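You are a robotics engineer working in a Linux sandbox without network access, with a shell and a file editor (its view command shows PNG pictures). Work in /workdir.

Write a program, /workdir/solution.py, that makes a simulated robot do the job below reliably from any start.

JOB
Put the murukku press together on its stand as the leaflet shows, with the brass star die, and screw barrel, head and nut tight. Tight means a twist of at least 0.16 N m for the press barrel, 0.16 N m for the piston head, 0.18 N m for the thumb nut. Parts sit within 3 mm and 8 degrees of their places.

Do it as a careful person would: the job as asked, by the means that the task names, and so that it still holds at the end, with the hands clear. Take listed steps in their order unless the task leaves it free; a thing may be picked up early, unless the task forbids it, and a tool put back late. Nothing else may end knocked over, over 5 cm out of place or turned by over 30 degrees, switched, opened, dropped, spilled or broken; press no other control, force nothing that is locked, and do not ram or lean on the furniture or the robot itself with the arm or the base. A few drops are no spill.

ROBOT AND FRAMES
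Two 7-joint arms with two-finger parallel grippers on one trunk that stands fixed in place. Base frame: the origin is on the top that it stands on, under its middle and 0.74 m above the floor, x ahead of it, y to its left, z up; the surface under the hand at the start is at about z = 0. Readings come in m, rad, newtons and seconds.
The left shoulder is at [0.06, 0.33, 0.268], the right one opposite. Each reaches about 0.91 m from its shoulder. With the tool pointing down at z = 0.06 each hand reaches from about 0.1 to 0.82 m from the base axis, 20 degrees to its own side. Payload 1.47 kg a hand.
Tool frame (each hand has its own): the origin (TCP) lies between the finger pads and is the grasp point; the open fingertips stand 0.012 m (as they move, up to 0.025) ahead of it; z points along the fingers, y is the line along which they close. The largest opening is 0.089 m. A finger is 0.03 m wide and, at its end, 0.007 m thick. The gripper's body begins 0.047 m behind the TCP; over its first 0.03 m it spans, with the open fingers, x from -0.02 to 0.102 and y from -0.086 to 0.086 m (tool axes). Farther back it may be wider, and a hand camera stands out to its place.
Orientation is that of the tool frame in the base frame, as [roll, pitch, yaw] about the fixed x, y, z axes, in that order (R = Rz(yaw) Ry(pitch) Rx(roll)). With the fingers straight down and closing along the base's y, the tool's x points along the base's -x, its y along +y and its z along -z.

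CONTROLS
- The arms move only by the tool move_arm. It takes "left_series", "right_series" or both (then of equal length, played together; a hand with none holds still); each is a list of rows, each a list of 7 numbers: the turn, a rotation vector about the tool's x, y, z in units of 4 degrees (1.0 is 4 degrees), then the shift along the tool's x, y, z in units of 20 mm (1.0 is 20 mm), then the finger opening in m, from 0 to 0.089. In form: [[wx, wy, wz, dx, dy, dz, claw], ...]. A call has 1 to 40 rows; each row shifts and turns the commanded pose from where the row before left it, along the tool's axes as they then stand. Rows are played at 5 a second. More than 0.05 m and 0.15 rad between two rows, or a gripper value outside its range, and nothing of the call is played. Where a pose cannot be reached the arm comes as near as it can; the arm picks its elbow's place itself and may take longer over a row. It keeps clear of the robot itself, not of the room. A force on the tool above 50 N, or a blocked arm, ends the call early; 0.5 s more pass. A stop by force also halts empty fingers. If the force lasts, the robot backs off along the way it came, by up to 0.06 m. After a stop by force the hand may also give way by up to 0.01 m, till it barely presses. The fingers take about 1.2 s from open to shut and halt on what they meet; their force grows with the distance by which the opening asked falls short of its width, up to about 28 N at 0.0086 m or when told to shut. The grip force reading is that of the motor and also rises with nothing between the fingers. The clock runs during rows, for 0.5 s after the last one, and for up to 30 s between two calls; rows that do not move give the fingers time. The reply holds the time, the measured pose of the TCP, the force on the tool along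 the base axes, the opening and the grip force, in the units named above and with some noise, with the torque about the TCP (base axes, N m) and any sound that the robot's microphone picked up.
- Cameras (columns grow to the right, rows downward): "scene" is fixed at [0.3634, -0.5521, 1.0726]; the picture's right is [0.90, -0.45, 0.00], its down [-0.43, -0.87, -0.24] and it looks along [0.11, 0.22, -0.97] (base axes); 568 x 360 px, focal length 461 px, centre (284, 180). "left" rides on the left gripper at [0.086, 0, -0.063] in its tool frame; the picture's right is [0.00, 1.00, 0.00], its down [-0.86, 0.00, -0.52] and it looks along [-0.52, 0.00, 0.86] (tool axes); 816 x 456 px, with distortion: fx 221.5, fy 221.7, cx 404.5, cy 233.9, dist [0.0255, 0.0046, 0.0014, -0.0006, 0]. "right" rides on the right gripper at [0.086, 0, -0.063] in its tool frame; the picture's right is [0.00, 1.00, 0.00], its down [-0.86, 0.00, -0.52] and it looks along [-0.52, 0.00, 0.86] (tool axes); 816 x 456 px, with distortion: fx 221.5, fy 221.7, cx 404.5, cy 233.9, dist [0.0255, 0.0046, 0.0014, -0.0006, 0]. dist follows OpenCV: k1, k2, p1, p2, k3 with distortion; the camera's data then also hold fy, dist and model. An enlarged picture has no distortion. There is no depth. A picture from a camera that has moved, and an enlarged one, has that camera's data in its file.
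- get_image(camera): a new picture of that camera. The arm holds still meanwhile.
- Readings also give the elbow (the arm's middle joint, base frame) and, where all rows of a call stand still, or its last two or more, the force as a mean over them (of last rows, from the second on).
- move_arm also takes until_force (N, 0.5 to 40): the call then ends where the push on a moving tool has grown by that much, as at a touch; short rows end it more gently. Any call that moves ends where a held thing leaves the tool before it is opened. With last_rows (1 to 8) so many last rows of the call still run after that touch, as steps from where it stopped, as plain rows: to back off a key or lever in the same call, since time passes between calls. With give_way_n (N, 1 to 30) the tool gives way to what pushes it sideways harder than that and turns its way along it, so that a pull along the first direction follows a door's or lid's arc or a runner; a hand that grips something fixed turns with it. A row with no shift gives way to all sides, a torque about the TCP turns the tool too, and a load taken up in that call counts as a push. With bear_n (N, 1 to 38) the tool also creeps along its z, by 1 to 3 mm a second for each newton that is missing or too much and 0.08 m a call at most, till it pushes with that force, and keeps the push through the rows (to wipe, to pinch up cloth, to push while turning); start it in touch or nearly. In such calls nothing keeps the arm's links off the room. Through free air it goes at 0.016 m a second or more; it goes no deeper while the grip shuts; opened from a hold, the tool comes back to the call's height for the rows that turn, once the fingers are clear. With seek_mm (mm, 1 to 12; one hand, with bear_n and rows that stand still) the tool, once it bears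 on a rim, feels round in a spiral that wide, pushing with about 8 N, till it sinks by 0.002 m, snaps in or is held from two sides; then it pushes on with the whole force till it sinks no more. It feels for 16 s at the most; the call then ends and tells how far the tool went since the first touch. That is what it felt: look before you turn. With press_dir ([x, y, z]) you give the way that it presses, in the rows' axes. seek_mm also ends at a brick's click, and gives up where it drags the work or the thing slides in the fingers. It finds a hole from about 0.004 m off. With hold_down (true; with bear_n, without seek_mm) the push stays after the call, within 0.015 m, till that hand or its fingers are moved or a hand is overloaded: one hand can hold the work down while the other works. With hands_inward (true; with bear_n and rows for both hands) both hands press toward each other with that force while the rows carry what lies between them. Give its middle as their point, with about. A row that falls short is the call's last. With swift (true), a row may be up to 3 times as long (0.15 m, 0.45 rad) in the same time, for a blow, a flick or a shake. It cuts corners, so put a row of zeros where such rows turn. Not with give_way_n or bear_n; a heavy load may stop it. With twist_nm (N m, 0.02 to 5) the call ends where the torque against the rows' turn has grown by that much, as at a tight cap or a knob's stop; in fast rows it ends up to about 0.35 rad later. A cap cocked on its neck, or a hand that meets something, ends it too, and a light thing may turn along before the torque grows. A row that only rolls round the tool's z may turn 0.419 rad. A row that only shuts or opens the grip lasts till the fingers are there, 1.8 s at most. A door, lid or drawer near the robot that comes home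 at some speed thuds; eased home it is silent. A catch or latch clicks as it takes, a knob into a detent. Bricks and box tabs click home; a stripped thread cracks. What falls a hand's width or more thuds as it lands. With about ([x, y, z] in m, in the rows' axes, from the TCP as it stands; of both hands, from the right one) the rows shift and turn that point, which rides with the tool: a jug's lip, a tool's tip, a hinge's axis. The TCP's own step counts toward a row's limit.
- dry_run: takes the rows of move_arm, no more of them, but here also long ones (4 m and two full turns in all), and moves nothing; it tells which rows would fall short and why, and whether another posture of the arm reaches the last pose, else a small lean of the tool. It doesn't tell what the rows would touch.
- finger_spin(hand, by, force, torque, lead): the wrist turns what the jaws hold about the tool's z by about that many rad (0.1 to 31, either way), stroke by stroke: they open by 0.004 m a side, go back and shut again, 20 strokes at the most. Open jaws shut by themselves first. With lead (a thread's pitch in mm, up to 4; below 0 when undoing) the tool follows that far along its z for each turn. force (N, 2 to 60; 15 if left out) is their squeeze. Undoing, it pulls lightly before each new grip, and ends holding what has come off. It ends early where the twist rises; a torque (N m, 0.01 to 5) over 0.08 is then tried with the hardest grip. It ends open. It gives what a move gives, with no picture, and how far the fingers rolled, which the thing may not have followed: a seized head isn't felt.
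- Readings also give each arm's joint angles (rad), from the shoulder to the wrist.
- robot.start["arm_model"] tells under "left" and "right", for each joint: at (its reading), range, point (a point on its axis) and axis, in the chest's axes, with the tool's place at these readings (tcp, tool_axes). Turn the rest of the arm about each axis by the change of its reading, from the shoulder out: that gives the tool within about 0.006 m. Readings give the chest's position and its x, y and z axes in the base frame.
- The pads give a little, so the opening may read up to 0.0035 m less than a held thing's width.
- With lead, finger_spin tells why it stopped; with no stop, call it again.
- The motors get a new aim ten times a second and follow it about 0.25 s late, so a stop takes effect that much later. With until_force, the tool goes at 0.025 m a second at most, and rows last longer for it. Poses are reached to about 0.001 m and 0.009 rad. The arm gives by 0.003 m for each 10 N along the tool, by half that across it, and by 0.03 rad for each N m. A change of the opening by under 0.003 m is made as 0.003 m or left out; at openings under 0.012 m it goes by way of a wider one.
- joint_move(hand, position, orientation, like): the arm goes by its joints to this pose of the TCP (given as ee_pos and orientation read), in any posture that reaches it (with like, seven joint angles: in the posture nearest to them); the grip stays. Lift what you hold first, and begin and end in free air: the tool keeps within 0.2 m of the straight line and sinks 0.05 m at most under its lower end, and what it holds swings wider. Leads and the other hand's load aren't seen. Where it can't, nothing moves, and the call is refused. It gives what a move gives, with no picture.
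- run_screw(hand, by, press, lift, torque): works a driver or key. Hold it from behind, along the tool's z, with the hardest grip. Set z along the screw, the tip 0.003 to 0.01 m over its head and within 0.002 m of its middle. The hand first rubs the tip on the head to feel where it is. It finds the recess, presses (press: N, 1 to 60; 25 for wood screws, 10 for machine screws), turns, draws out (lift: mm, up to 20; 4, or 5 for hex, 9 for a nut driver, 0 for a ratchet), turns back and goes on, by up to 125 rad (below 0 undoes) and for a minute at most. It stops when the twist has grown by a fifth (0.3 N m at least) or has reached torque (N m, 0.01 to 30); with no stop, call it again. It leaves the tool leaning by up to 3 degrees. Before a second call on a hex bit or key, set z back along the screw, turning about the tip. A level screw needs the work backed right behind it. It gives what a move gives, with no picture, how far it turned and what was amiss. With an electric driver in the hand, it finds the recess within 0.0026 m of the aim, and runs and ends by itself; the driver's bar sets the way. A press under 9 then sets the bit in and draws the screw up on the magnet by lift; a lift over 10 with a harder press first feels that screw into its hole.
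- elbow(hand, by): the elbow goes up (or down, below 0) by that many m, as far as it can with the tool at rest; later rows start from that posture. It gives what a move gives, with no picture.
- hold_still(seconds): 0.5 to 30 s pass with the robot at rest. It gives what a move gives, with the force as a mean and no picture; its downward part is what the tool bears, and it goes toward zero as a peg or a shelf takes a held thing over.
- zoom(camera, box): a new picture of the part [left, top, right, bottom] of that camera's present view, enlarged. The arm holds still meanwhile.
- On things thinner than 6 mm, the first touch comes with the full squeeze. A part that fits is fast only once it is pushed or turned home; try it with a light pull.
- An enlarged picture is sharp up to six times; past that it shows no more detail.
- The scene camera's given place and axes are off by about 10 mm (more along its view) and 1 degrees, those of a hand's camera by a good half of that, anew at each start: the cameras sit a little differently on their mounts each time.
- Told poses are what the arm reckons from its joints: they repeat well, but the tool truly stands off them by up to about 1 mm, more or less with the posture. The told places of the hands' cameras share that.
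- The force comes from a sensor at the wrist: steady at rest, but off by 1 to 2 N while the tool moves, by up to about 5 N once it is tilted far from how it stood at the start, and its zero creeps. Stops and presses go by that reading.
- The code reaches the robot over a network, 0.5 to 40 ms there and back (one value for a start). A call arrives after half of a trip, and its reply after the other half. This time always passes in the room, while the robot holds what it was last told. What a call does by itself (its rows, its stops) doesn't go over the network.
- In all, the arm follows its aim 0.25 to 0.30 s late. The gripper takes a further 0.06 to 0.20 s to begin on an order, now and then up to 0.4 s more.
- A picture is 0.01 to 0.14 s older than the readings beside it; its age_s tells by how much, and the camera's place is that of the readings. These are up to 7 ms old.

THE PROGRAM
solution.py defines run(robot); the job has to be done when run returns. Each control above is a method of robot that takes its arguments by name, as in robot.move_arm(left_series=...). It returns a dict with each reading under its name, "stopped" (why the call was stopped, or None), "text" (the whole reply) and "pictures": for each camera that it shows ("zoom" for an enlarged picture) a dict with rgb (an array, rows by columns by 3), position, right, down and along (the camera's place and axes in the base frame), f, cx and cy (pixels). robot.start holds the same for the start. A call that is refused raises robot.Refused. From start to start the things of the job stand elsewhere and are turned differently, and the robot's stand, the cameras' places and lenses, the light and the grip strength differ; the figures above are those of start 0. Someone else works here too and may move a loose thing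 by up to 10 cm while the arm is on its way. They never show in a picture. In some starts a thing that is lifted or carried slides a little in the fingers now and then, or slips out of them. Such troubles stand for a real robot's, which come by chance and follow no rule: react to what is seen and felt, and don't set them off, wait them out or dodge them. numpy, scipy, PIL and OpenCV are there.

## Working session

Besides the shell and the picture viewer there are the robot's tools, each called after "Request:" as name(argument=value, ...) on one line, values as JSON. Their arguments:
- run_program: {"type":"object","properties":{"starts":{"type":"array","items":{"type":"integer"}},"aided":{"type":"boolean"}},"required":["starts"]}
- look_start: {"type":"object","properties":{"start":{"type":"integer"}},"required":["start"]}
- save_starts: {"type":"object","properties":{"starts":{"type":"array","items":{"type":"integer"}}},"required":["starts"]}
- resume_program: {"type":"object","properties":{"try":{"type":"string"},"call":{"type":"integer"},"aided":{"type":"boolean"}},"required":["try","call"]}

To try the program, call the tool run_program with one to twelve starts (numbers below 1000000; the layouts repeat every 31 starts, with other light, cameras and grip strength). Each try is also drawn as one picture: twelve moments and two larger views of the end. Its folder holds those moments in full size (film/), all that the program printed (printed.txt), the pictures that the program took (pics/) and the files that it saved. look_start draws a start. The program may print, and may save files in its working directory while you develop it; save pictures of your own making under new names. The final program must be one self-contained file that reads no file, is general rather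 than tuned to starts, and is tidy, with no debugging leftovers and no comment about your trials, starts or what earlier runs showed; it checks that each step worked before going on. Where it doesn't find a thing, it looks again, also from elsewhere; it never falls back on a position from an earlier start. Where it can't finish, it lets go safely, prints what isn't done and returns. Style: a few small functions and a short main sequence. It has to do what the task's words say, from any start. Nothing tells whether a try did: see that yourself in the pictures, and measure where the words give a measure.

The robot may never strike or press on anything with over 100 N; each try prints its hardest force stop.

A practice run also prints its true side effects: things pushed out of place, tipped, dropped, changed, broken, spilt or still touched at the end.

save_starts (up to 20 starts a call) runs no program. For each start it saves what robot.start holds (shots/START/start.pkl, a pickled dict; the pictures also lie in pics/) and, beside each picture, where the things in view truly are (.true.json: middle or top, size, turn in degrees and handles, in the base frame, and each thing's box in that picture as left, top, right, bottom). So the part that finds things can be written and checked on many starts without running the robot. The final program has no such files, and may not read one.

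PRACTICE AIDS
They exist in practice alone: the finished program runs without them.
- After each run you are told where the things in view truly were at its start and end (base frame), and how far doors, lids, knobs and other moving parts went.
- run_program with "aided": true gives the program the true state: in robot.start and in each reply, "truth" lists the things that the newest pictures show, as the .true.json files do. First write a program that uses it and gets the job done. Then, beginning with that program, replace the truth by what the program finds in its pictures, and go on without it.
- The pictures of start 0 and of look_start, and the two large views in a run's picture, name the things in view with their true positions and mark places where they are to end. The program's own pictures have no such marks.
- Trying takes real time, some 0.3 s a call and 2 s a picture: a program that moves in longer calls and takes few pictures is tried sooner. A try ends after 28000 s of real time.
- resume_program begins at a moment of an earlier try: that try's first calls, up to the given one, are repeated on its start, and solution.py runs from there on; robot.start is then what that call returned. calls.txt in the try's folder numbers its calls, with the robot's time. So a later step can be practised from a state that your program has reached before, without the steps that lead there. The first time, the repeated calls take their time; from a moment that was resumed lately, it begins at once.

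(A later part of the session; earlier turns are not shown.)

```bash
cd /workdir; cat dev/src/g_find.py dev/src/h_look.py dev/src/i_grasp.py
```

```text
# ---------------------------------------------------------------- finding things in pictures

def spread(places, turns):
    """Every one of the turns at every one of the places."""
    frames = np.tile(np.eye(4), (len(places), len(turns), 1, 1))
    frames[..., :3, :3], frames[..., :3, 3] = turns, np.asarray(places)[:, None]
    return frames.reshape(-1, 4, 4)


def headings(step, end=360):
    return [turn(math.radians(angle) * Z) for angle in range(0, end, step)]


def grid(middle, half, step):
    line = np.arange(-half, half, step)
    return np.dstack([*np.meshgrid(line + middle[0], line + middle[1]), np.zeros((len(line),) * 2)]).reshape(-1, 3)


def agreement(views, marks, frames):
    """For each pose, how well the pictures show the marks, each a colour, a weight and some points."""
    if len(frames) > 4000:
        return np.concatenate([agreement(views, marks, half) for half in np.array_split(frames, 2)])
    total = np.zeros(len(frames))
    for colour, weight, points in marks:
        placed = points @ frames[:, :3, :3].transpose(0, 2, 1) + frames[:, None, :3, 3]
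        shown = np.array([view.shows(colour, placed) for view in views])
        counts = np.isfinite(shown).sum(0)
        total += weight * (np.nansum(shown, 0) / np.maximum(counts, 1) * np.minimum(1, counts / 2)).mean(1)
    return total


def best_place(views, marks, frames, step, angle):
    """The level pose, searched from those given, at which the pictures show the marks best, and how well."""
    scores = agreement(views, marks, frames)
    for scale in 0.6 ** np.arange(1, 7):
        turns = [turn(math.radians(sign * scale * angle) * Z) for sign in (-1, 0, 1)]
        nudges = spread(scale * step * box((-1, 0, 1), (-1, 0, 1), [0]), turns)
        frames = (frames[np.argsort(-scores)[:12], None] @ nudges).reshape(-1, 4, 4)
        scores = agreement(views, marks, frames)
    return frames[scores.argmax()], scores.max()


def circle(radius, x=0.0, y=0.0, count=8):
    return np.array([(x, y, 0) + radius * level(2 * math.pi * index / count) for index in range(count)])


def leaflet_marks():
    """The leaflet's brown drawings, the paper round them and along its rim, and the table before it."""
    face = pose(-0.0965 * Y, turn(math.radians(62) * X))
    drawings = [(-148, 212, 22, 44), (-102, 25, 17, 30), (94, 41, 26, 41)]
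    brown = np.vstack([circle(inner, x, y) for x, y, inner, _ in drawings])
    paper = np.vstack([circle(outer, x, y, 2) for x, y, _, outer in drawings]
                      + [box(range(-200, 201, 50), [7], [0]), box((-204, 204), (40, 90, 140), [0])])
    table = np.vstack([box(range(-200, 201, 50), [-106], [0]), box((-222, 222), [-90], [0])])
    return [("wood", 0.4, apply(face, MM * brown)), ("paper", 0.3, apply(face, MM * paper)), ("table", 0.3, MM * table)]


def find_leaflet(views):
    frames = spread(grid((0, 0), 1.0, 0.025), headings(8))
    distance = np.linalg.norm(frames[:, :3, 3], axis=1)
    facing = (frames[:, :3, 1] * frames[:, :3, 3]).sum(1) > 0.4 * distance
    ahead = (frames[:, 0, 3] > 0) & (distance > 0.3) & (distance < 1.0)
    return best_place(views, leaflet_marks(), frames[facing & ahead], 0.025, 8)


def rim(half, beyond, height):
    """Points that run round a rectangle, this far outside it."""
    (x, y), along = np.array(half) + beyond, np.linspace(-0.9, 0.9, 7)
    return np.vstack([box(x * along, (-y, y), [height]), box((-x, x), y * along, [height])])


def find_board(views, size, middle):
    """Points on the top of the board that lies near a place."""
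    half, top = np.array(size) / 2, LEVELS[1]
    marks = [("board", 0.5, rim(half, -0.008, top)), ("table", -0.5, rim(half, -0.008, top)),
             ("table", 0.5, rim(half, 0.012, 0)), ("board", -0.5, rim(half, 0.012, 0))]
    frame, _ = best_place(views, marks, spread(grid(middle, 0.2, 0.016), headings(6, 180)), 0.016, 6)
    return apply(frame, box(*(np.linspace(-length, length, 45) for length in half), [top]))


def resting(thing, angle):
    """The pose of a thing that lies at this angle with its middle above the origin."""
    axes = turn(math.radians(angle) * X)
    return pose(-((thing.corners - thing.middle) @ axes[2]).min() * Z, axes) @ pose(-thing.middle)


def marks_of(thing, frame):
    """Points that show the colours of a thing in this pose, seen from above, and points round it that do not."""
    pieces = [(colour, apply(frame, corners)) for colour, corners in thing.pieces if colour in thing.colours]
    points = np.random.default_rng(0).uniform(-1, 1, (4000, 2)) * (thing.radius + 0.012)
    depths = np.array([in_polygon(points, corners[hull_order(corners[:, :2]), :2]) for _, corners in pieces])
    if thing.hole and abs(frame[2, 2]) > 0.9:
        depths = np.minimum(depths, np.linalg.norm(points, axis=1) - thing.hole[0][:, 0].max())
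    nearest, depth = depths.argmax(0), depths.max(0)
    points = np.c_[points, np.array([corners[:, 2].mean() for _, corners in pieces])[nearest]]
    colours = np.array([colour for colour, _ in pieces])[nearest]
    inside, outside = np.flatnonzero(depth > 2 * MM)[:30], np.flatnonzero(np.abs(depth + 0.008) < 0.003)[:30]
    return [(thing.colours[0], -1.0, points[outside])] + [
        (colour, np.mean(colours[inside] == colour), points[inside][colours[inside] == colour])
        for colour in set(colours[inside])]


def proposals(thing, views, places, others):
    """Poses, at some of the places, at which the pictures show something like the thing."""
    patch = [(thing.colours[0], 1.0, np.zeros((1, 3)))]
    coloured = np.max([agreement(views, patch, spread(places + z * Z, [np.eye(3)])) for z in (0.003, 0.022)], 0) > 0.45
    taken = [apply(other.pose, other.skin)[:, :2] for other in others if other.name != "stand"]
    free = cKDTree(np.vstack(taken + [[(9, 9)]])).query(places[:, :2])[0] > 4 * MM
    near = cKDTree(np.vstack([places[coloured & free], 9 * Z])).query(places)[0] < 0.7 * thing.radius
    places, found = np.vstack([places[near & free] + z * Z for z in LEVELS]), []
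    for angle in thing.rests if len(places) else ():
        frame = resting(thing, angle)
        is_round = angle % 180 == 0 and thing.name != "crank"
        frames = spread(places, headings(360 if is_round else 20))
        scores = agreement(views, marks_of(thing, frame), frames)
        for _ in range(3):
            best = frames[scores.argmax()]
            found.append((scores.max(), best @ frame))
            alike = (np.linalg.norm(frames[:, :2, 3] - best[:2, 3], axis=1) < thing.radius / 2)
            scores[alike & (frames[:, :3, 0] @ best[:3, 0] > 0)] = -1
    least = max([0.25] + [0.6 * score for score, _ in found])
    return [frame for score, frame in found if score >= least]


def settle(thing, start, views, others):
    """The pose near start that matches the pictures, put level where the thing stands flat, and its match."""
    place = apply(start, thing.middle)
    views = sorted((view for view in views if view.covers(place)), key=lambda view: np.linalg.norm(view.camera[:3, 3] - place))[:4]
    others = [other for other in others if np.linalg.norm(other.centre - place) < other.radius + thing.radius + 0.06]
    if len(views) < 2:
        return start, 0.0
    frame, match = fit(thing, start, views, others=others)
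    upright = swing(frame[:3, 2], np.sign(frame[2, 2]) * Z) @ frame[:3, :3]
    flat = pose(apply(frame, thing.middle), upright) @ pose(-thing.middle)
    low = apply(flat, thing.corners)[:, 2].min()
    drop = min((height - low for height in LEVELS), key=abs)
    if abs(frame[2, 2]) > 0.95 and abs(drop) < 5 * MM:
        flat, flat_match = fit(thing, shifted(flat, drop * Z), views, RESTING, COARSE_TO_FINE[2:], others)
        if flat_match > match - 0.12 or abs(frame[2, 2]) > 0.995:
            return flat, max(match, flat_match)
    return frame, match


# ---------------------------------------------------------------- looking round

YAWS = np.radians(np.arange(0, 360, 15))
GOOD_MATCH = 0.5


def viewpoints(world, arm, place, height):
    """Poses from which an arm's camera sees a place, with their wrist angles, lines of sight and costs."""
    backs = np.repeat((0.0, 0.05, 0.1, 0.15, 0.22), len(YAWS))
    frames = np.array([from_above(place * (1, 1, 0) + height * Z - back * level(yaw), yaw)
                       for back, yaw in zip(backs, itertools.cycle(YAWS))])
    points, hand = world.obstacles(), gripper_boxes(OPEN)
    fine = [reached and world.clearance([frame], hand, points) > 0.02
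            for frame, reached in zip(frames, world.reaches(arm, frames))]
    sights = (frames[fine] @ arm.mount)[:, :3, 3] - place
    wrists = arm.chain.solve(frames)[0][fine, 6]
    return frames[fine], wrists, sights / np.linalg.norm(sights, axis=1)[:, None], 4 * backs[fine]


def best_viewer(world, place, height):
    """The arm that sees a place best from two sides, preferring one that is at work and near the bench's middle."""
    def cost(arm):
        _, _, sights, costs = viewpoints(world, arm, place, height)
        pairs = costs + costs[:, None] - 2 * np.minimum(np.linalg.norm(sights - sights[:, None], axis=2), 0.8)
        aside = np.linalg.norm((apply(world.leaflet.pose, -0.28 * Y) - arm.chain.shoulder)[:2]) > 0.62
        return pairs.min(initial=9.0) + 0.9 * aside + 0.15 * (arm.waiting)
    return min(world.arms, key=cost)


def look_round(world, arm, place, radius, heights):
    """Enlarged views of a place, one from each height, from sides as different as they can be."""
    views, earlier = [], []
    arm.claw = OPEN
    for height in heights:
        frames, wrists, sights, costs = viewpoints(world, arm, place, height)
        turning = np.abs(wrists - arm.joints[6])
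        if earlier:
            costs = costs + 0.03 * turning - 2 * np.minimum(cKDTree(earlier).query(sights)[0], 0.8)
        elif len(costs):
            costs = costs + 0.1 * turning - 2 * np.minimum(np.linalg.norm(sights - sights[:, None], axis=2)
                                                          - costs / 2, 0.8).max(1)
        for index in np.argsort(costs)[:8]:
            if try_travel(world, arm, frames[index]):
                views.append(arm.zoom(place, radius))
                earlier.append(sights[index])
                break
    return views


def identify(world, thing, views, middle, half):
    """Looks for a thing in the pictures, within a square; notes its pose and tells whether it was found."""
    others = world.located(but=[thing])
    places = grid(middle, half, thing.radius / 5)
    results = [settle(thing, start, views, others) for start in proposals(thing, views, world.on_bench(places), others)]
    frame, match = max(results, key=lambda result: result[1], default=(None, 0.0))
    if match > GOOD_MATCH:
        thing.pose = frame
    return match > GOOD_MATCH


def calibrate(world, arm):
    stand = world.things["stand"]
    views = look_round(world, arm, stand.centre, 0.1, (0.24, 0.14, 0.22, 0.14))
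    if len(views) < 3 or fit_mounting(arm.eye, stand, views, world.located(but=[stand])) < 0.7:
        raise Trouble(f"the {arm.side} camera has no clear view of the stand")
    arm.eye.calibrated = True


def stations(world):
    """Places that cover the bench in front of the leaflet: the row along the leaflet first."""
    return apply(world.leaflet.pose, [(x, y, 0) for y in (-0.24, -0.52) for x in (-0.39, -0.13, 0.13, 0.39)])


def view_station(world, place):
    return look_round(world, best_viewer(world, place, 0.27), place, 0.19, (0.27, 0.27))


def get_bearings(world, robot):
    """Finds the leaflet, and with it the bench and the walls, and draws both hands up and back."""
    scene = robot.start["pictures"]["scene"]
    views = [View(scene, Eye(scene))] + [View(arm.lens, arm.eye, arm.own_parts()) for arm in world.arms]
    for swivel in (0.8, 1.6, None):
        frame, score = find_leaflet(views)
        if score > 0.5:
            world.place_leaflet(frame)
            for arm in world.arms:
                arm.go(pose(arm.posts[0][:3, 3], arm.aim[:3, :3]))
            return
        for arm in world.arms if swivel else ():
            arm.go(shifted(arm.aim, 0.03 * Z))
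            arm.go(arm.aim @ pose(axes=turn(-math.copysign(swivel, arm.joints[6]) * Z)))
            views = views[-4:] + [arm.look()]
    raise Trouble("the leaflet is not in sight")


def survey(world):
    """Maps the bench: the stand, the boards, the bare table and whatever parts are in sight."""
    stand, middle, views = world.things["stand"], apply(world.leaflet.pose, -0.3 * Y), []
    for row in np.split(stations(world), 2):
        views += [view for place in row for view in view_station(world, place)]
        frames = spread(grid(middle, 0.5, 0.02), [np.eye(3)])
        frame, score = best_place(views, marks_of(stand, np.eye(4)), frames, 0.02, 0)
        if score > 0.55:
            break
    else:
        raise Trouble("the stand is not in sight")
    stand.pose = frame
    for arm in sorted(world.arms, key=lambda arm: arm.waiting):
        if any(view.eye is arm.eye for view in views):
            calibrate(world, arm)
    return views


# ---------------------------------------------------------------- taking things up and setting them down

STANDOFF = 0.07


class Grasp:
    """A way to hold a thing: the tool's pose in the thing's frame, the width there, the opening to come with."""

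    def __init__(self, tool, width, cost=0.0):
        self.tool, self.width, self.cost = tool, width, cost
        self.opening = min(OPEN, width + 0.016)


def backed(frame, distance):
    return shifted(frame, -distance * frame[:3, 2])


def top_grasps(thing):
    _, low, _, width = thing.waists[0]
    yaws = (0, math.pi) if thing.name == "crank" else YAWS
    return [Grasp(from_above((0, 0, low + finger_tip(width)), yaw), width) for yaw in yaws]


def slanted_grasps(thing):
    """Grasps across a waist, from every side from which the hand comes down no flatter than 60 degrees."""
    grasps = []
    for (x, low, high, width), yaw, pitch in itertools.product(thing.waists, YAWS, np.radians(range(-180, 180, 10))):
        axes = turn(yaw * Z) @ turn(pitch * Y) @ DOWN
        _, across, along = thing.pose[2, :3] @ axes
        if along < -0.5:
            for depth in MM * np.array([10, 6, 3, 0]):
                place = np.array([x, 0, (low + high) / 2]) + (depth - finger_tip(width)) * axes[:, 2]
                cost = math.acos(-along) ** 2 + 3 * across ** 2 + 0.8 * (1 - depth / 0.01) ** 2
                grasps.append(Grasp(pose(place, axes), width, cost))
    return grasps


def fits_round(thing, grasp):
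    """Whether the hand touches the thing with its pads alone."""
    return box_distance(apply(inverse(grasp.tool), thing.skin), gripper_boxes(grasp.width + 4 * MM)) > 0.5 * MM


def room_at(world, frame, grasp, points):
    """The hand's clearance as it comes to, or leaves, a thing that has this pose."""
    tool = frame @ grasp.tool
    way = [backed(tool, distance) for distance in (0, 0.02, 0.045, STANDOFF)]
    return min(world.clearance(way, gripper_boxes(grasp.opening), points),
               world.clearance(way[:1], gripper_boxes(grasp.width), points))


def reachable(world, arm, tools):
    return world.reaches(arm, tools) & world.reaches(arm, [backed(tool, STANDOFF) for tool in tools])


def free_spots(world, thing):
    """Bare places on the table with room round them, those on the way to the stand first."""
    points = world.obstacles(but=[thing])
    room = cKDTree(points[:, :2]).query(world.bare[:, :2])[0]
    spots = world.bare[room > thing.radius / 2 + 0.04]
    detour = sum(np.linalg.norm(spots - end.centre * (1, 1, 0), axis=1) for end in (thing, world.things["stand"]))
    order, chosen = np.argsort(detour - 2 * np.minimum(room[room > thing.radius / 2 + 0.04], 0.12)), []
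    for spot in spots[order]:
        if all(np.linalg.norm(spot - other) > 0.05 for other in chosen):
            chosen.append(spot)
    return chosen[:25]


def plan_setting_up(world, thing):
    """An arm, a grasp and a pose on the table with which to set a thing upright."""
    points, spots = world.obstacles(but=[thing]), free_spots(world, thing)
    options = []
    grasps = [grasp for grasp in slanted_grasps(thing) if grasp.tool[2, 2] < -0.3]
    for arm in world.arms:
        fine = reachable(world, arm, [thing.pose @ grasp.tool for grasp in grasps])
        options += [(grasp.cost + math.acos(-grasp.tool[2, 2]) ** 2, arm, grasp) for grasp, ok in zip(grasps, fine) if ok]
    for _, arm, grasp in sorted(options, key=lambda option: option[0]):
        if fits_round(thing, grasp) and room_at(world, thing.pose, grasp, points) > 2 * MM:
            ends = [pose(spot, turn(yaw * Z)) for spot in spots for yaw in YAWS[::2]]
            tools = [end @ grasp.tool for end in ends]
            for end, ok in zip(ends, reachable(world, arm, tools)):
                if ok and room_at(world, end, grasp, points) > 8 * MM:
                    return arm, grasp, end
    raise Trouble(f"no way to set the {thing.name} upright")


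def pick(world, arm, thing, grasp):
    arm.claw = grasp.opening
    travel(world, arm, backed(thing.pose @ grasp.tool, STANDOFF))
    last_look(world, arm, thing)
    tool = thing.pose @ grasp.tool
    arm.go(backed(tool, 0.04))
    if arm.move(tool, stride=0.004, until_force=6):
        arm.go(backed(tool, STANDOFF))
        raise Trouble(f"the fingers met something on their way to the {thing.name}")
    arm.grip(SHUT)
    if not -4.5 * MM < arm.width - grasp.width < 2 * MM:
        arm.grip(grasp.opening)
        arm.go(backed(tool, STANDOFF))
        raise Trouble(f"the fingers missed the {thing.name}")
    arm.load, arm.hold = thing, inverse(grasp.tool)
    arm.go(shifted(tool, 0.04 * Z), stride=0.01)


def lower(arm, tool, force=4.0, beyond=0.006):
    """Lowers the hand till what it holds touches; tells how far above the tool pose that was."""
    if not arm.move(shifted(tool, 0.005 * Z), stride=0.004, until_force=force):
        arm.move(shifted(tool, -beyond * Z), stride=0.001, until_force=force)
    return arm.pose[2, 3] - tool[2, 3]


def release(arm, opening):
    thing, arm.load = arm.load, None
    thing.pose = arm.pose @ arm.hold
    arm.grip(opening)
    arm.go(backed(arm.aim, STANDOFF), stride=0.015)


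def set_up(world, thing):
    arm, grasp, end = plan_setting_up(world, thing)
    pick(world, arm, thing, grasp)
    travel(world, arm, shifted(end @ inverse(arm.hold), 0.03 * Z))
    look_in_hand(world, arm)
    arm.go(shifted(end @ inverse(arm.hold), 0.02 * Z))
    lower(arm, end @ inverse(arm.hold))
    release(arm, grasp.opening)
```

```bash
cd /workdir; cat dev/spy.py dev/mock.py dev/util.py dev/build.py dev/ed.py dev/lg.sh; cat dev/x3.py
```

```text
# ---- development harness
import builtins, time as _time, pickle as _pickle
np.set_printoptions(precision=4, suppress=True, linewidth=200)
_log = open('log.txt', 'w')
def log(*a):
    builtins.print(*a, file=_log); _log.flush()
def print(*a):
    log('PRINT', *a); builtins.print(*a)
NAMES = {'stand':'press stand','ring':'die ring','star die':'star die','barrel':'press barrel','head':'piston head','crank':'crank','washer':'washer','nut':'thumb nut','steel die':'sev die','copper die':'ribbon die','leaflet':'murukku press leaflet'}
TRUTH = {}
class Spy:
    def __init__(s, robot):
        s._r, s.start, s.Refused, s.n = robot, robot.start, robot.Refused, 0
        s.pics = 0; s.last = 'right'
        for t in robot.start.get('truth', []): TRUTH[t['name']] = t
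    def __getattr__(s, name):
        def call(**k):
            t0 = _time.time(); s.n += 1
            try: r = getattr(s._r, name)(**k)
            except s._r.Refused as e:
                log('  #%d %s REFUSED %s' % (s.n, name, e)); raise
            for t in r.get('truth', []): TRUTH[t['name']] = t
            side = k.get('hand') or k.get('camera') or ('left' if 'left_series' in k else 'right' if 'right_series' in k else None)
            opts = {a.replace('left_series', 'n').replace('right_series', 'n'): (len(b) if 'series' in a else np.round(b, 4).tolist() if isinstance(b, (float, list)) else b) for a, b in k.items() if a not in ('hand', 'camera')}
            extra = [l for l in r['text'].split('\n') if l and not l.startswith(('left_', 'right_', 'chest', 'time', 'truth'))]
            if name in ('zoom', 'get_image'):
                s.pics += 1; log('  #%d %s %s pic%d' % (s.n, name, side, s.pics))
            elif name == 'dry_run':
                if 'would fall short' in r['text']: log('  #%d dry %s %.300s' % (s.n, side, r['text'].replace('\n', ' ')))
            else:
                side = side or getattr(s, 'last', 'right'); s.last = side
                o = r[side + '_orientation']; R = Rotation.from_euler('xyz', o).as_matrix()
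                log('  #%d %s %s %s t=%.0f p=%s tilt=%.1f yaw=%.0f f=%s tq=%s w=%.4f g=%.0f q=%s %s' % (s.n, name[:6], side[0], opts, r['time'], np.array(r[side + '_ee_pos']), np.degrees(np.arccos(min(1, -R[2, 2]))), np.degrees(np.arctan2(-R[1, 1] * 0 - R[0, 1], R[1, 1])), np.round(r[side + '_ft_force'], 1), np.round(r[side + '_torque'], 2), r[side + '_gripper_width'], r[side + '_gripper_force'], np.round(r[side + '_joint angles'], 1), ' | '.join(e for e in extra if 'joints allow' not in e).replace('the force on the tool changed by as much as was asked','FORCE')[:700]))
            return r
        return call
def tell(*names):
    for n in names:
        t = TRUTH.get(NAMES.get(n, n))
        if t: log('   TRUTH', n, t['centre'], 'yaw', t['yaw'], 'tilt', t['tilt'], t['foot_top_z'], {k: v for k, v in t.items() if k not in ('name', 'centre', 'yaw', 'tilt', 'foot_top_z', 'size', 'box')} or '')

SHOTS = []; TAG = ['']
def _wrap(name):
    plain = getattr(Arm, name)
    def call(self, *a):
        view = plain(self, *a)
        SHOTS.append(dict(n=self.robot.n, kind='zoom' if name == 'zoom' else self.side, side=self.side, tag=TAG[0], pose=self.pose, width=self.width, args=a, error=self.eye.error,
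                          load=self.load and self.load.name, hold=self.hold, truth={k: dict(v) for k, v in TRUTH.items()}))
        _pickle.dump(SHOTS, open('shots.pkl', 'wb'))
        return view
    setattr(Arm, name, call)
_wrap('zoom'); _wrap('look')
def tagged(*names):
    for name in names:
        def wrapper(*a, _f=globals()[name], _n=name, **k):
            old = TAG[0]; TAG[0] = ' '.join([_n] + [x.name for x in a if isinstance(x, Thing)]); log('>', TAG[0], *[x.side for x in a if isinstance(x, Arm)])
            try: return _f(*a, **k)
            except Trouble as e: log('< TROUBLE in', TAG[0], ':', e); raise
            finally: TAG[0] = old
        globals()[name] = wrapper
"""Kinematic stand-in for the robot: no physics, no pictures."""
from util import *
class Mock:
    class Refused(Exception): pass
    def __init__(s, g, start):
        s.g=g; s.start=load(start); s.t=0; s.calls=0; s.pics=0; s.dry=0; s.dryfail=0
        R=g['Rotation']; chest=g['pose'](s.start['chest position'],np.transpose(s.start['chest axes']))
        s.ch={k:g['Chain'](s.start['arm_model'][k],chest) for k in('left','right')}
        s.P={k:g['pose'](s.start[k+'_ee_pos'],R.from_euler('xyz',s.start[k+'_orientation']).as_matrix()) for k in s.ch}
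        s.q={k:np.array(s.start[k+'_joint angles']) for k in s.ch}; s.w={k:0.089 for k in s.ch}
        s.mount={k:g['inverse'](s.P[k])@g['pose'](p['position'],np.c_[p['right'],p['down'],p['along']]) for k,p in s.start['pictures'].items() if k in s.ch}
        s.held={}; s.track=[]
    def ik(s,side,q,G):
        g=s.g; ch=s.ch[side]; q=q.copy()
        for _ in range(30):
            F,pv,ax=ch.forward(q[None]); F,pv,ax=F[0],pv[0],ax[0]
            m=np.r_[G[:3,3]-F[:3,3],0.2*g['turn_vector'](G[:3,:3]@F[:3,:3].T)]
            if np.linalg.norm(m)<2e-4: return q,True
            J=np.c_[np.cross(ax,F[:3,3]-pv),0.2*ax]; W=J*np.array([1,1,.2,1,.5,1,1])[:,None]
            st=W@np.linalg.solve(J.T@W+2e-4*np.eye(6),m)
            N=np.eye(7)-W@np.linalg.solve(J.T@W+2e-4*np.eye(6),J.T)
            q=np.clip(q+st/max(1,abs(st).max()/.4)+N@(np.array([0,0,-.15,0,0,0,0])*q),ch.limits[:,0]+.02,ch.limits[:,1]-.02)
        return q,np.linalg.norm(m)<2e-3
    def body(s,side,q,P):
        pv=s.ch[side].forward(q[None])[1][0]
        return np.vstack([np.linspace(pv[1],pv[3],6),np.linspace(pv[3],pv[5],6),np.linspace(P[:3,3],s.g['apply'](P,[0,0,-.3]),6)])
    def sim(s,side,rows,long=False):
        g=s.g; P=s.P[side].copy(); q=s.q[side]; why=None; o='left' if side=='right' else 'right'; B=s.body(o,s.q[o],s.P[o]); path=[]
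        if not 1<=len(rows)<=40: raise s.Refused('rows %d'%len(rows))
        for i,r in enumerate(rows):
            w=np.radians(4)*np.array(r[:3]); d=0.02*np.array(r[3:6])
            if not long and (np.linalg.norm(d)>.05 or (np.linalg.norm(w)>.15 and (np.linalg.norm(w[:2])>1e-3 or abs(w[2])>.419))): raise s.Refused('long row')
            n=int(max(1,np.ceil(np.linalg.norm(d)/.05),np.ceil(np.linalg.norm(w)/.3)))
            for k in range(1,n+1):
                Q=P@g['pose'](d*k/n,g['turn'](w*k/n)); q,ok=s.ik(side,q,Q)
                if not ok: why=why or 'limits row %d q=%s'%(i,q.round(1))
                A=s.body(side,q,Q)
                if np.linalg.norm(A[:,None]-B,axis=2).min()<0.105: why=why or 'other arm'
                path.append((Q,q))
            P=Q
        return P,q,why,path
    def reply(s,**k):
        r=dict(stopped=None,text='',time=s.t,pictures={})
        for a in s.ch:
            r.update({a+'_ee_pos':s.P[a][:3,3].copy(),a+'_orientation':s.g['Rotation'].from_matrix(s.P[a][:3,:3]).as_euler('xyz'),a+'_joint angles':s.q[a],a+'_gripper_width':s.w[a],a+'_gripper_force':0,a+'_ft_force':np.zeros(3),a+'_torque':np.zeros(3)})
        r.update(k); s.calls+=1; return r
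    def move_arm(s,**k):
        side='left' if 'left_series' in k else 'right'; rows=k[side+'_series']
        P,q,why,path=s.sim(side,rows)
        if why: print('   MOCK falls short',side,why,P[:3,3])
        s.track+=[(side,)+p for p in path]
        s.P[side],s.q[side]=P,q; s.w[side]=max(rows[-1][6],s.held.get(side,0)); s.t+=.2*len(rows)+.5
        return s.reply()
    def dry_run(s,**k):
        side='left' if 'left_series' in k else 'right'; why=s.sim(side,k[side+'_series'],True)[2]; s.dry+=1; s.dryfail+=bool(why)
        return s.reply(text='would fall short '+why if why else 'ok')
    def hold_still(s,seconds): s.t+=seconds; return s.reply()
    def pic(s,camera):
        p=dict(s.start['pictures'][camera]); s.pics+=1; p['rgb']=p['rgb'][:8,:8]; p.pop('dist',0)
        if camera in s.ch:
            C=s.P[camera]@s.mount[camera]; p.update(position=C[:3,3],right=C[:3,0],down=C[:3,1],along=C[:3,2])
        return p
    def get_image(s,camera): return s.reply(pictures={camera:s.pic(camera)})
    def zoom(s,camera,box): return s.reply(pictures={'zoom':s.pic(camera)})
import json,pickle,numpy as np,cv2,sys,os
from PIL import Image
sys.path.insert(0,'/workdir/dev')
np.set_printoptions(precision=4,suppress=True,linewidth=160)
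def load(s):
    d=pickle.load(open(f'/workdir/shots/{s}/start.pkl','rb'))
    if 'pictures' not in d: d['pictures']={c:d[c] for c in('scene','left','right')}
    return d
def true(s):
    T={}
    for ss in {s,s%31,s%31+31}:
      for c in ['scene','left','right']:
        f=f'/workdir/shots/{ss}/pics/000_{c}.true.json'
        if os.path.exists(f):
            for t in json.load(open(f))['things']: T[t['name']]=t
    return T
def proj(pic,P):
    d=np.asarray(P)-pic['position']; z=d@pic['along']
    x=(d@pic['right'])/z; y=(d@pic['down'])/z
    if 'dist' in pic:
        k1,k2,p1,p2,_=pic['dist']; r=x*x+y*y; g=1+k1*r+k2*r*r
        x,y=x*g+2*p1*x*y+p2*(r+2*x*x),y*g+p1*(r+2*y*y)+2*p2*x*y
    return np.stack([pic['cx']+pic['f']*x,pic['cy']+pic.get('fy',pic['f'])*y],-1)
def loadpic(path):
    d=json.load(open(path.replace('.png','.json')))
    d={k:(np.array(v) if isinstance(v,list) else v) for k,v in d.items()}
    d['rgb']=np.array(Image.open(path).convert('RGB')); return d
def grid(ims,cols,out,maxw=1900):
    w=max(i.shape[1] for i in ims);h=max(i.shape[0] for i in ims); rows=-(-len(ims)//cols)
    M=np.zeros((h*rows,w*cols,3),np.uint8)
    for k,i in enumerate(ims):
        if i.ndim==2: i=np.dstack([i]*3)
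        M[(k//cols)*h:(k//cols)*h+i.shape[0],(k%cols)*w:(k%cols)*w+i.shape[1]]=i
    if M.shape[1]>maxw: M=cv2.resize(M,(maxw,int(M.shape[0]*maxw/M.shape[1])),interpolation=cv2.INTER_AREA)
    Image.fromarray(M).save(out)
import glob
def src(files='abcd'):
    g={}
    for f in sorted(glob.glob('/workdir/dev/src/*.py')):
        if os.path.basename(f)[0] in files: exec(compile(open(f).read(),f,'exec'),g)
    return g
def draw(g,view,thing,frame,im=None,col=(0,255,0)):
    if im is None: im=view.rgb.copy()
    for c,P,uv,n in g['outline'](view,thing,frame):
        for u,v in uv:
            if abs(u)<5000 and abs(v)<5000: cv2.circle(im,(int(round(u)),int(round(v))),1,col,-1)
    return im

def run_views(g,run,want=None):
    """Views of a run, rebuilt from its saved pictures; the eyes carry the last calibration."""
    d=glob.glob('/workdir/runs/'+run)[0]; S=pickle.load(open(d+'/shots.pkl','rb'))
    eyes={c:g['Eye'](loadpic(d+'/pics/000_%s.png'%c)) for c in('left','right')}
    files={k:sorted((f for f in glob.glob(d+'/pics/*_%s.png'%k) if '/000_' not in f),key=lambda f:int(os.path.basename(f).split('_')[0])) for k in('zoom','left','right')}
    for sh in S:
        sh['file']=files[sh['kind']].pop(0)
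        if want and not want(sh): continue
        p=loadpic(sh['file'])
        sh['view']=g['View'](p,eyes[sh['side']],[g['apply'](sh['pose'],1.03*k) for k in g['gripper_corners'](sh['width'])[:7]])
    for sh in S: eyes[sh['side']].error=sh['error']
    return S,eyes
NAMES = {'stand':'press stand','ring':'die ring','star die':'star die','barrel':'press barrel','head':'piston head','crank':'crank','washer':'washer','nut':'thumb nut','steel die':'sev die','copper die':'ribbon die','leaflet':'murukku press leaflet'}
import sys,glob,os
# usage: build.py letters [extra files...]
letters=sys.argv[1]
out=''.join(open(f).read() for f in sorted(glob.glob('/workdir/dev/src/*.py')) if letters=='all' or os.path.basename(f)[0] in letters)
for f in sys.argv[2:]: out+=open('/workdir/dev/'+f).read()
compile(out,'solution.py','exec')
open('/workdir/solution.py','w').write(out); print(len(out.split('\n')),'lines')
def sub(f,*pairs):
    f=f if '/' in f else '/workdir/dev/src/'+f
    s=open(f).read()
    for a,b in zip(pairs[::2],pairs[1::2]):
        assert a in s,(f,a); s=s.replace(a,b)
    open(f,'w').write(s)
def cut(f,a,b,new):
    f=f if '/' in f else '/workdir/dev/src/'+f
    s=open(f).read(); i=s.index(a); j=s.index(b,i) if b else len(s)
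    open(f,'w').write(s[:i]+new+s[j:])
#!/bin/bash
# usage: lg.sh [run] [from-pattern] [width]
d=${1:-$(ls /workdir/runs | tail -1)}; [ "$d" = - ] && d=$(ls /workdir/runs | tail -1)
sed -n "/${2:-.}/,\$p" /workdir/runs/$d*/log.txt | sed 's/ q=\[[^]]*\]//; s/; the commanded pose now lies on the row.s line, as far along as the tool got//; s/move_a /mv /; s/  */ /g' | grep -v -e ' zoom ' -e ' get_image ' | cut -c1-${3:-900}

tagged('survey', 'calibrate')
def run(robot):
    robot = Spy(robot); world = World(robot)
    get_bearings(world, robot); views = survey(world)
    robot.get_image(camera='scene'); tell('stand'); log(world.things['stand'].centre)
    for name, thing in world.things.items():
        t = TRUTH.get(NAMES[name])
        if name == 'stand' or not t: continue
        c = np.array(t['centre']); arm = best_viewer(world, c, 0.14)
        if not arm.eye.calibrated: calibrate(world, arm)
        if name in ('copper die', 'steel die'): continue
        TAG[0] = 'inspect ' + name
        look_round(world, arm, c, thing.radius + 0.025, (0.14, 0.14))
    print('done')
```

```bash
cd /workdir; cat dev/x2.py; cat dev/t7.py dev/t9.py; ls runs | tr '\n' ' '; ls shots | tr '\n' ' '
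```

```text
def hand_points(frame, width):
    return apply(frame, np.vstack([skin(c, 0.008) for c in gripper_corners(width)]))

def run(robot):
    robot = Spy(robot)
    world = resumed(robot, 28, [-0.0007,-0.0062,-0.006,0.0003,0.0057,0.0005]); L, R = world.arms; T = world.things
    robot.get_image(camera='right'); tell('head', 'crank', 'nut')
    S = np.array(TRUTH['piston head']['centre']) * (1, 1, 0)
    for n, z in (('stand', 0), ('ring', 0.017), ('barrel', 0.0226), ('head', 0.035), ('crank', 0.142), ('washer', 0.154), ('nut', 0.157)):
        T[n].pose = pose(S + z * Z, turn(math.radians(TRUTH['crank']['yaw']) * Z))
    T['die'].pose = None
    R.go(shifted(R.aim, 0.12 * Z))
    points = world.obstacles()
    best = []
    for az, pitch, z in itertools.product(YAWS, np.radians([-90, -85, -80, 80, 70, 60]), (0.075, 0.085, 0.095)):
        axes = turn(az * Z) @ turn(pitch * Y) @ DOWN
        best.append(pose(S + z * Z + (0.01 - finger_tip(0.05)) * axes[:, 2], axes))
    joints, room = L.chain.solve(np.array(best)); _, room2 = L.chain.solve(np.array([backed(b, 0.07) for b in best]))
    opts = []
    for b, r, q in zip(best, np.minimum(room, room2), joints):
        if r > JOINT_ROOM:
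            c = world.clearance([backed(b, d) for d in (0, 0.03, 0.07)], gripper_boxes(0.08), points)
            if c > 0.005: opts.append((c, r, b, q)); log(round(c, 4), round(r, 2), b[:3, 2].round(2), b[2, 0].round(2), b[2, 3].round(3), q.round(1))
    c, r, b, q = max(opts, key=lambda o: min(o[0], 0.01) + 0.005 * o[1] - 0.05 * o[2][2, 3])
    L.claw = 0.08
    travel(world, L, backed(b, 0.07))
    L.move(b, stride=0.004, until_force=5); L.grip(SHUT)
    other = hand_points(b, 0.05); c = S + 0.1865 * Z
    for yaw in YAWS: log('  yaw', round(math.degrees(yaw)), world.clearance([from_above(c, yaw)], gripper_boxes(0.042), other), robot.dry_run(right_series=R.rows([from_above(c, yaw)], 0.3, 1.0))['text'][:100].replace('\n', ' '))
    yaw = bearing(b[:3, 2]) + math.pi + 0.6
    R.claw = 0.042
    travel(world, R, from_above(c + 0.06 * Z, yaw)); R.go(from_above(c, yaw)); robot.get_image(camera='scene')
    for stroke in range(5):
        R.grip(SHUT)
        for k in range(5):
            R.move(from_above(c, yaw - 0.25 * (k + 1))); yaws('nut', 'head', 'ring')
        R.grip(0.042); R.go(from_above(c, yaw)); c[2] -= 0.0001
from mock import *
import time
g=src('abcdefgh'); globals().update({k:v for k,v in g.items() if not k.startswith('__')})
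for s in map(int,sys.argv[1:]) if len(sys.argv)>1 else range(31):
    t0=time.time(); T=true(s); robot=Mock(g,s); world=World(robot); get_bearings(world,robot)
    g['best_place']=lambda *a:(pose(T['press stand']['centre'][:2]+[0]),1.0)
    out=[]
    def fm(eye,stand,views,others): out.append('cal%d'%len(views)); return 1.0
    g['fit_mounting']=fm
    try: views=survey(world)
    except Trouble as e: print(s,e); g['best_place']=best_place; continue
    g['best_place']=best_place
    print(s,''.join('L' if v.eye is world.arms[0].eye else 'R' for v in views),out,'t=%.0f calls %d dry %d/%d cpu %.0f'%(robot.t,robot.calls,robot.dryfail,robot.dry,time.time()-t0))
from mock import *
import time
g=src('abcdefgh'); globals().update({k:v for k,v in g.items() if not k.startswith('__')})
runs=sys.argv[1:] 
for s in runs:
    S,eyes=run_views(g,'02[35]_start'+s); T=S[-1]['truth']; world=World(Mock(g,int(s))); t0=time.time()
    t=T['murukku press leaflet']; world.place_leaflet(pose(t['centre'][:2]+[0],turn(np.radians(t['yaw'])*Z)))
    views=[sh['view'] for sh in S if sh['tag']=='survey']; middle=apply(world.leaflet.pose,-0.3*Y)
    world.things['stand'].pose=pose(T['press stand']['centre'][:2]+[0]); o=s+':'
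    for name,thing in world.things.items():
        if name=='stand': continue
        others=world.located([thing]); res=[settle(thing,st,views,others) for st in proposals(thing,views,world.on_bench(grid(middle,0.7,thing.radius/5)),others)]
        t=T.get(NAMES[name]); c=np.array(t['centre']) if t else np.zeros(3)
        res.sort(key=lambda r:-r[1]); 
        wrong=max([m for f,m in res if np.linalg.norm(apply(f,thing.middle)-c)>0.02],default=0)
        if wrong>0.66: f=[f for f,m in res if m==wrong][0]; print('   wrong',name,apply(f,thing.middle))
        if res:
            f,m=res[0]; d=np.linalg.norm((apply(f,thing.middle)-c))
            if m>0.5: thing.pose=f
            o+=' %s %.2f/%.2f %.0f'%(name[:4],m,wrong,d*1000)+('!' if d>0.012 or m<.5 else '')+(' T%.0f/%.0f'%(tilt_of(f),t['tilt']) if t and min(abs(tilt_of(f)-t['tilt']),abs(180-tilt_of(f)-t['tilt']) if name=='barrel' else 99)>4 else '')+' |'
        else: o+=' %s none! |'%name
    print(o,'%.0fs'%(time.time()-t0),flush=True)
002_start1 004_start1 005_start18 006_start18 007_start18 008_start18 010_start40 011_start28 012_start28 013_start28 014_start28 015_start28 016_start28 017_start28 018_start28 019_start28 020_start28 021_start28 022_start28 023_start0 023_start1 023_start13 024_start1 025_start11 025_start16 025_start18 025_start20 025_start22 025_start24 025_start25 025_start26 025_start29 025_start3 025_start6 025_start8 0 1 10 1000 11 12 13 14 15 16 17 18 19 2 20 21 22 23 24 25 26 27 28 29 3 30 31 32 37 4 5 6 62 7 8 9 
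```

View /workdir/start0/pics/000_scene.png

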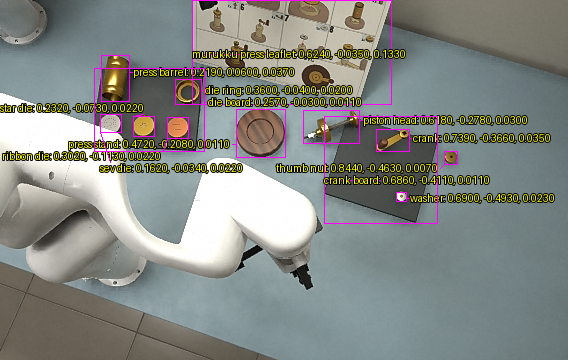

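```bash
cd /workdir; cat dev/x0.py dev/x1.py | cut -c1-260; for r in 004 005 006 007 008 010 011 012 013 014 015 016 017 018; do echo "$r: $(ls runs/${r}_* | tr '\n' ' ')"; done | head -3
```

```text
def truth_world(robot):
    world = World(robot)
    robot.get_image(camera='scene')
    for name, thing in world.things.items():
        t = TRUTH.get(NAMES[name])
        if t: thing.pose = pose(t['centre'], turn(math.radians(t['yaw']) * Z)) @ pose(-thing.middle)
    pts = []
    for b in ('die board', 'crank board'):
        t = TRUTH[b]; xs, ys = [np.linspace(-v / 2, v / 2, 41) for v in t['size'][:2]]
        pts.append(apply(pose(t['centre'][:2] + [0], turn(math.radians(t['yaw']) * Z)), box(xs, ys, [0.012])))
    world.boards = np.vstack(pts)
    t = TRUTH['murukku press leaflet']
    world.leaflet = Thing('leaflet', [('paper', MM * np.vstack([box((-210, 210), (-96.5, 96.5), [0]), box((-210, 210), (45, 96.5), [265])]))])
    world.leaflet.pose = pose(t['centre'][:2] + [0], turn(math.radians(t['yaw']) * Z))
    world.leaflet.skin = skin(world.leaflet.corners, 0.012)
    world.fixed = np.vstack([world.fixed, apply(world.leaflet.pose, world.leaflet.skin)])
    n = -world.leaflet.pose[:3, 1]
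    world.walls = np.array([[*n, -n @ apply(world.leaflet.pose, [0, 0.12, 0])]])
    world.bare = apply(world.leaflet.pose, box(np.arange(-0.5, 0.5, 0.01), np.arange(-0.5, -0.1, 0.01), [0]))
    return world

def orbit(world, arm, thing, yaws, height=0.13):
    views = []
    for yaw in yaws:
        c = thing.centre
        travel(world, arm, from_above((c[0], c[1], height), bearing(c - arm.chain.shoulder) + math.pi + yaw))
        views.append(arm.zoom(c, thing.radius + 0.02))
    return views

def calibrate(world, arm):
    stand = world.things['stand']; c = stand.centre; views = []
    for yaw, off, h in ((-1.6, 0.03, 0.16), (-0.6, -0.03, 0.1), (0.6, 0.04, 0.18), (1.6, -0.04, 0.1)):
        travel(world, arm, from_above((c[0] + off, c[1] + abs(off) - 0.04, h), bearing(c - arm.chain.shoulder) + math.pi + yaw))
        views.append(arm.zoom(c, 0.09))
    m = fit_mounting(arm.eye, stand, views)
    log('calib', m, change(np.eye(4), arm.eye.error), stand.pose[:3, 3]); tell('stand')

def lying(world, arm, thing):
    views = orbit(world, arm, thing, (-0.9, 0.9)); c = thing.centre; best = (0, None)
    tilt = math.radians(TRUTH[NAMES[thing.name]]['tilt'])
    for az in np.radians(np.arange(0, 360, 20)):
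        start = pose(c, turn(az * Z) @ turn(tilt * Y)) @ pose(-thing.middle)
        frame, match = fit(thing, start, views, others=world.located([thing]))
        if match > best[0]: best = (match, frame)
    thing.pose = best[1]
    log('lying', thing.name, best[0], thing.centre, thing.pose[:3, 2]); tell(thing.name)

def last_look(world, arm, thing): pass
def look_in_hand(world, arm): arm.zoom(apply(arm.pose @ arm.hold, arm.load.middle), 0.07)

def from_truth(world, robot, name):
    robot.get_image(camera='scene'); tell(name)
    thing = world.things[name]; t = TRUTH[NAMES[name]]
    thing.pose = pose(t['centre'], turn(math.radians(t['yaw']) * Z)) @ pose(-thing.middle)

def take(world, arm, thing):
    points = world.obstacles([thing]); grasps = top_grasps(thing)
    ok = reachable(world, arm, [thing.pose @ g.tool for g in grasps])
    out = bearing(thing.centre - arm.chain.shoulder) + math.pi
    g = max((g for g, o in zip(grasps, ok) if o), key=lambda g: min(room_at(world, thing.pose, g, points), 0.006) - 0.001 * abs(wrap(bearing((thing.pose @ g.tool)[:3, 1]) - math.pi / 2 - out)))
    pick(world, arm, thing, g); return g

def over(world, arm, z, rel=0.0):
    s = world.things['stand'].pose[:3, 3]
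    tool = from_above((s[0], s[1], z - arm.hold[2, 3] * -1), bearing(s - arm.chain.shoulder) + math.pi + rel)
    travel(world, arm, shifted(tool, 0.03 * Z)); return tool

def resumed(robot, start, eye=None):

    old = _pickle.load(open('/workdir/shots/%d/start.pkl' % start, 'rb'))
    now = dict(robot.start); robot.start = old
    import json
    for c in ('left', 'right', 'scene'):
        for t in json.load(open('/workdir/shots/%d/pics/000_%s.true.json' % (start, c)))['things']: TRUTH.setdefault(t['name'], t)
    robot.get_image(camera='right')
    world = truth_world(robot)
    r = robot.hold_still(seconds=0.5)
    for arm in world.arms: arm.read(r); arm.aim = arm.pose; arm.claw = min(OPEN, arm.width)
    if eye is not None: world.arms[1].eye.error = pose(eye[:3], turn(eye[3:]))
    return world

def yaws(*n): log('      yaws', [(k, TRUTH[NAMES[k]]['yaw'], TRUTH[NAMES[k]]['foot_top_z'][0]) for k in n])

def run(robot):
    robot = Spy(robot)
    world = truth_world(robot); L, R = world.arms; T = world.things
    L.go(shifted(L.aim, 0.08 * Z), from_above((0.3, 0.2, 0.55), 0))
    calibrate(world, R)
    lying(world, R, T['head']); lying(world, R, T['barrel'])
    for name in ('ring', 'die'):
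        T[name].pose[2, 3] = 0.012 if name == 'ring' else 0.021
        T[name].pose, m = fit(T[name], T[name].pose, orbit(world, R, T[name], (-0.9, 0.9)), RESTING); log(name, m, T[name].pose[:3, 3]); tell(name)
    g = take(world, R, T['ring']); tool = over(world, R, 0.017); log('ring', lower(R, tool)); release(R, g.opening)
    robot.get_image(camera='scene'); tell('ring', 'stand')
    g = take(world, R, T['die']); tool = over(world, R, 0.036); log('die', lower(R, tool, 3)); look_in_hand(world, R); release(R, g.opening)
    R.zoom(T['ring'].centre, 0.05); tell('ring', 'die')
    set_up(world, T['barrel']); R.zoom(T['barrel'].centre, 0.08); tell('barrel'); log(T['barrel'].centre)
    T['barrel'].pose, m = fit(T['barrel'], pose(T['barrel'].pose[:3, 3] * (1, 1, 0)), orbit(world, R, T['barrel'], (-0.9, 0.9), 0.18), RESTING); log(m, T['barrel'].centre)
    set_up(world, T['head']); R.zoom(T['head'].centre, 0.08); tell('head'); log(T['head'].centre)
    T['head'].pose, m = fit(T['head'], pose(T['head'].pose[:3, 3] * (1, 1, 0)), orbit(world, R, T['head'], (-0.9, 0.9), 0.2), RESTING); log(m, T['head'].centre)
    g = take(world, R, T['barrel']); tool = over(world, R, 0.033); log('barrel', lower(R, tool, 4, 0.012))
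    R.zoom(T['ring'].centre, 0.08); tell('ring', 'barrel', 'stand')
    R.skill('finger_spin', by=12, force=20, torque=0.22, lead=2.0)
    R.zoom(T['ring'].centre, 0.08); tell('ring', 'barrel', 'stand')
    _pickle.dump({n: t.pose for n, t in T.items()}, open('state.pkl', 'wb'))
004: calls.txt film film.png pics printed.txt solution.py 
005: calls.txt film film.png pics printed.txt solution.py 
006: calls.txt film film.png log.txt pics printed.txt solution.py 
```

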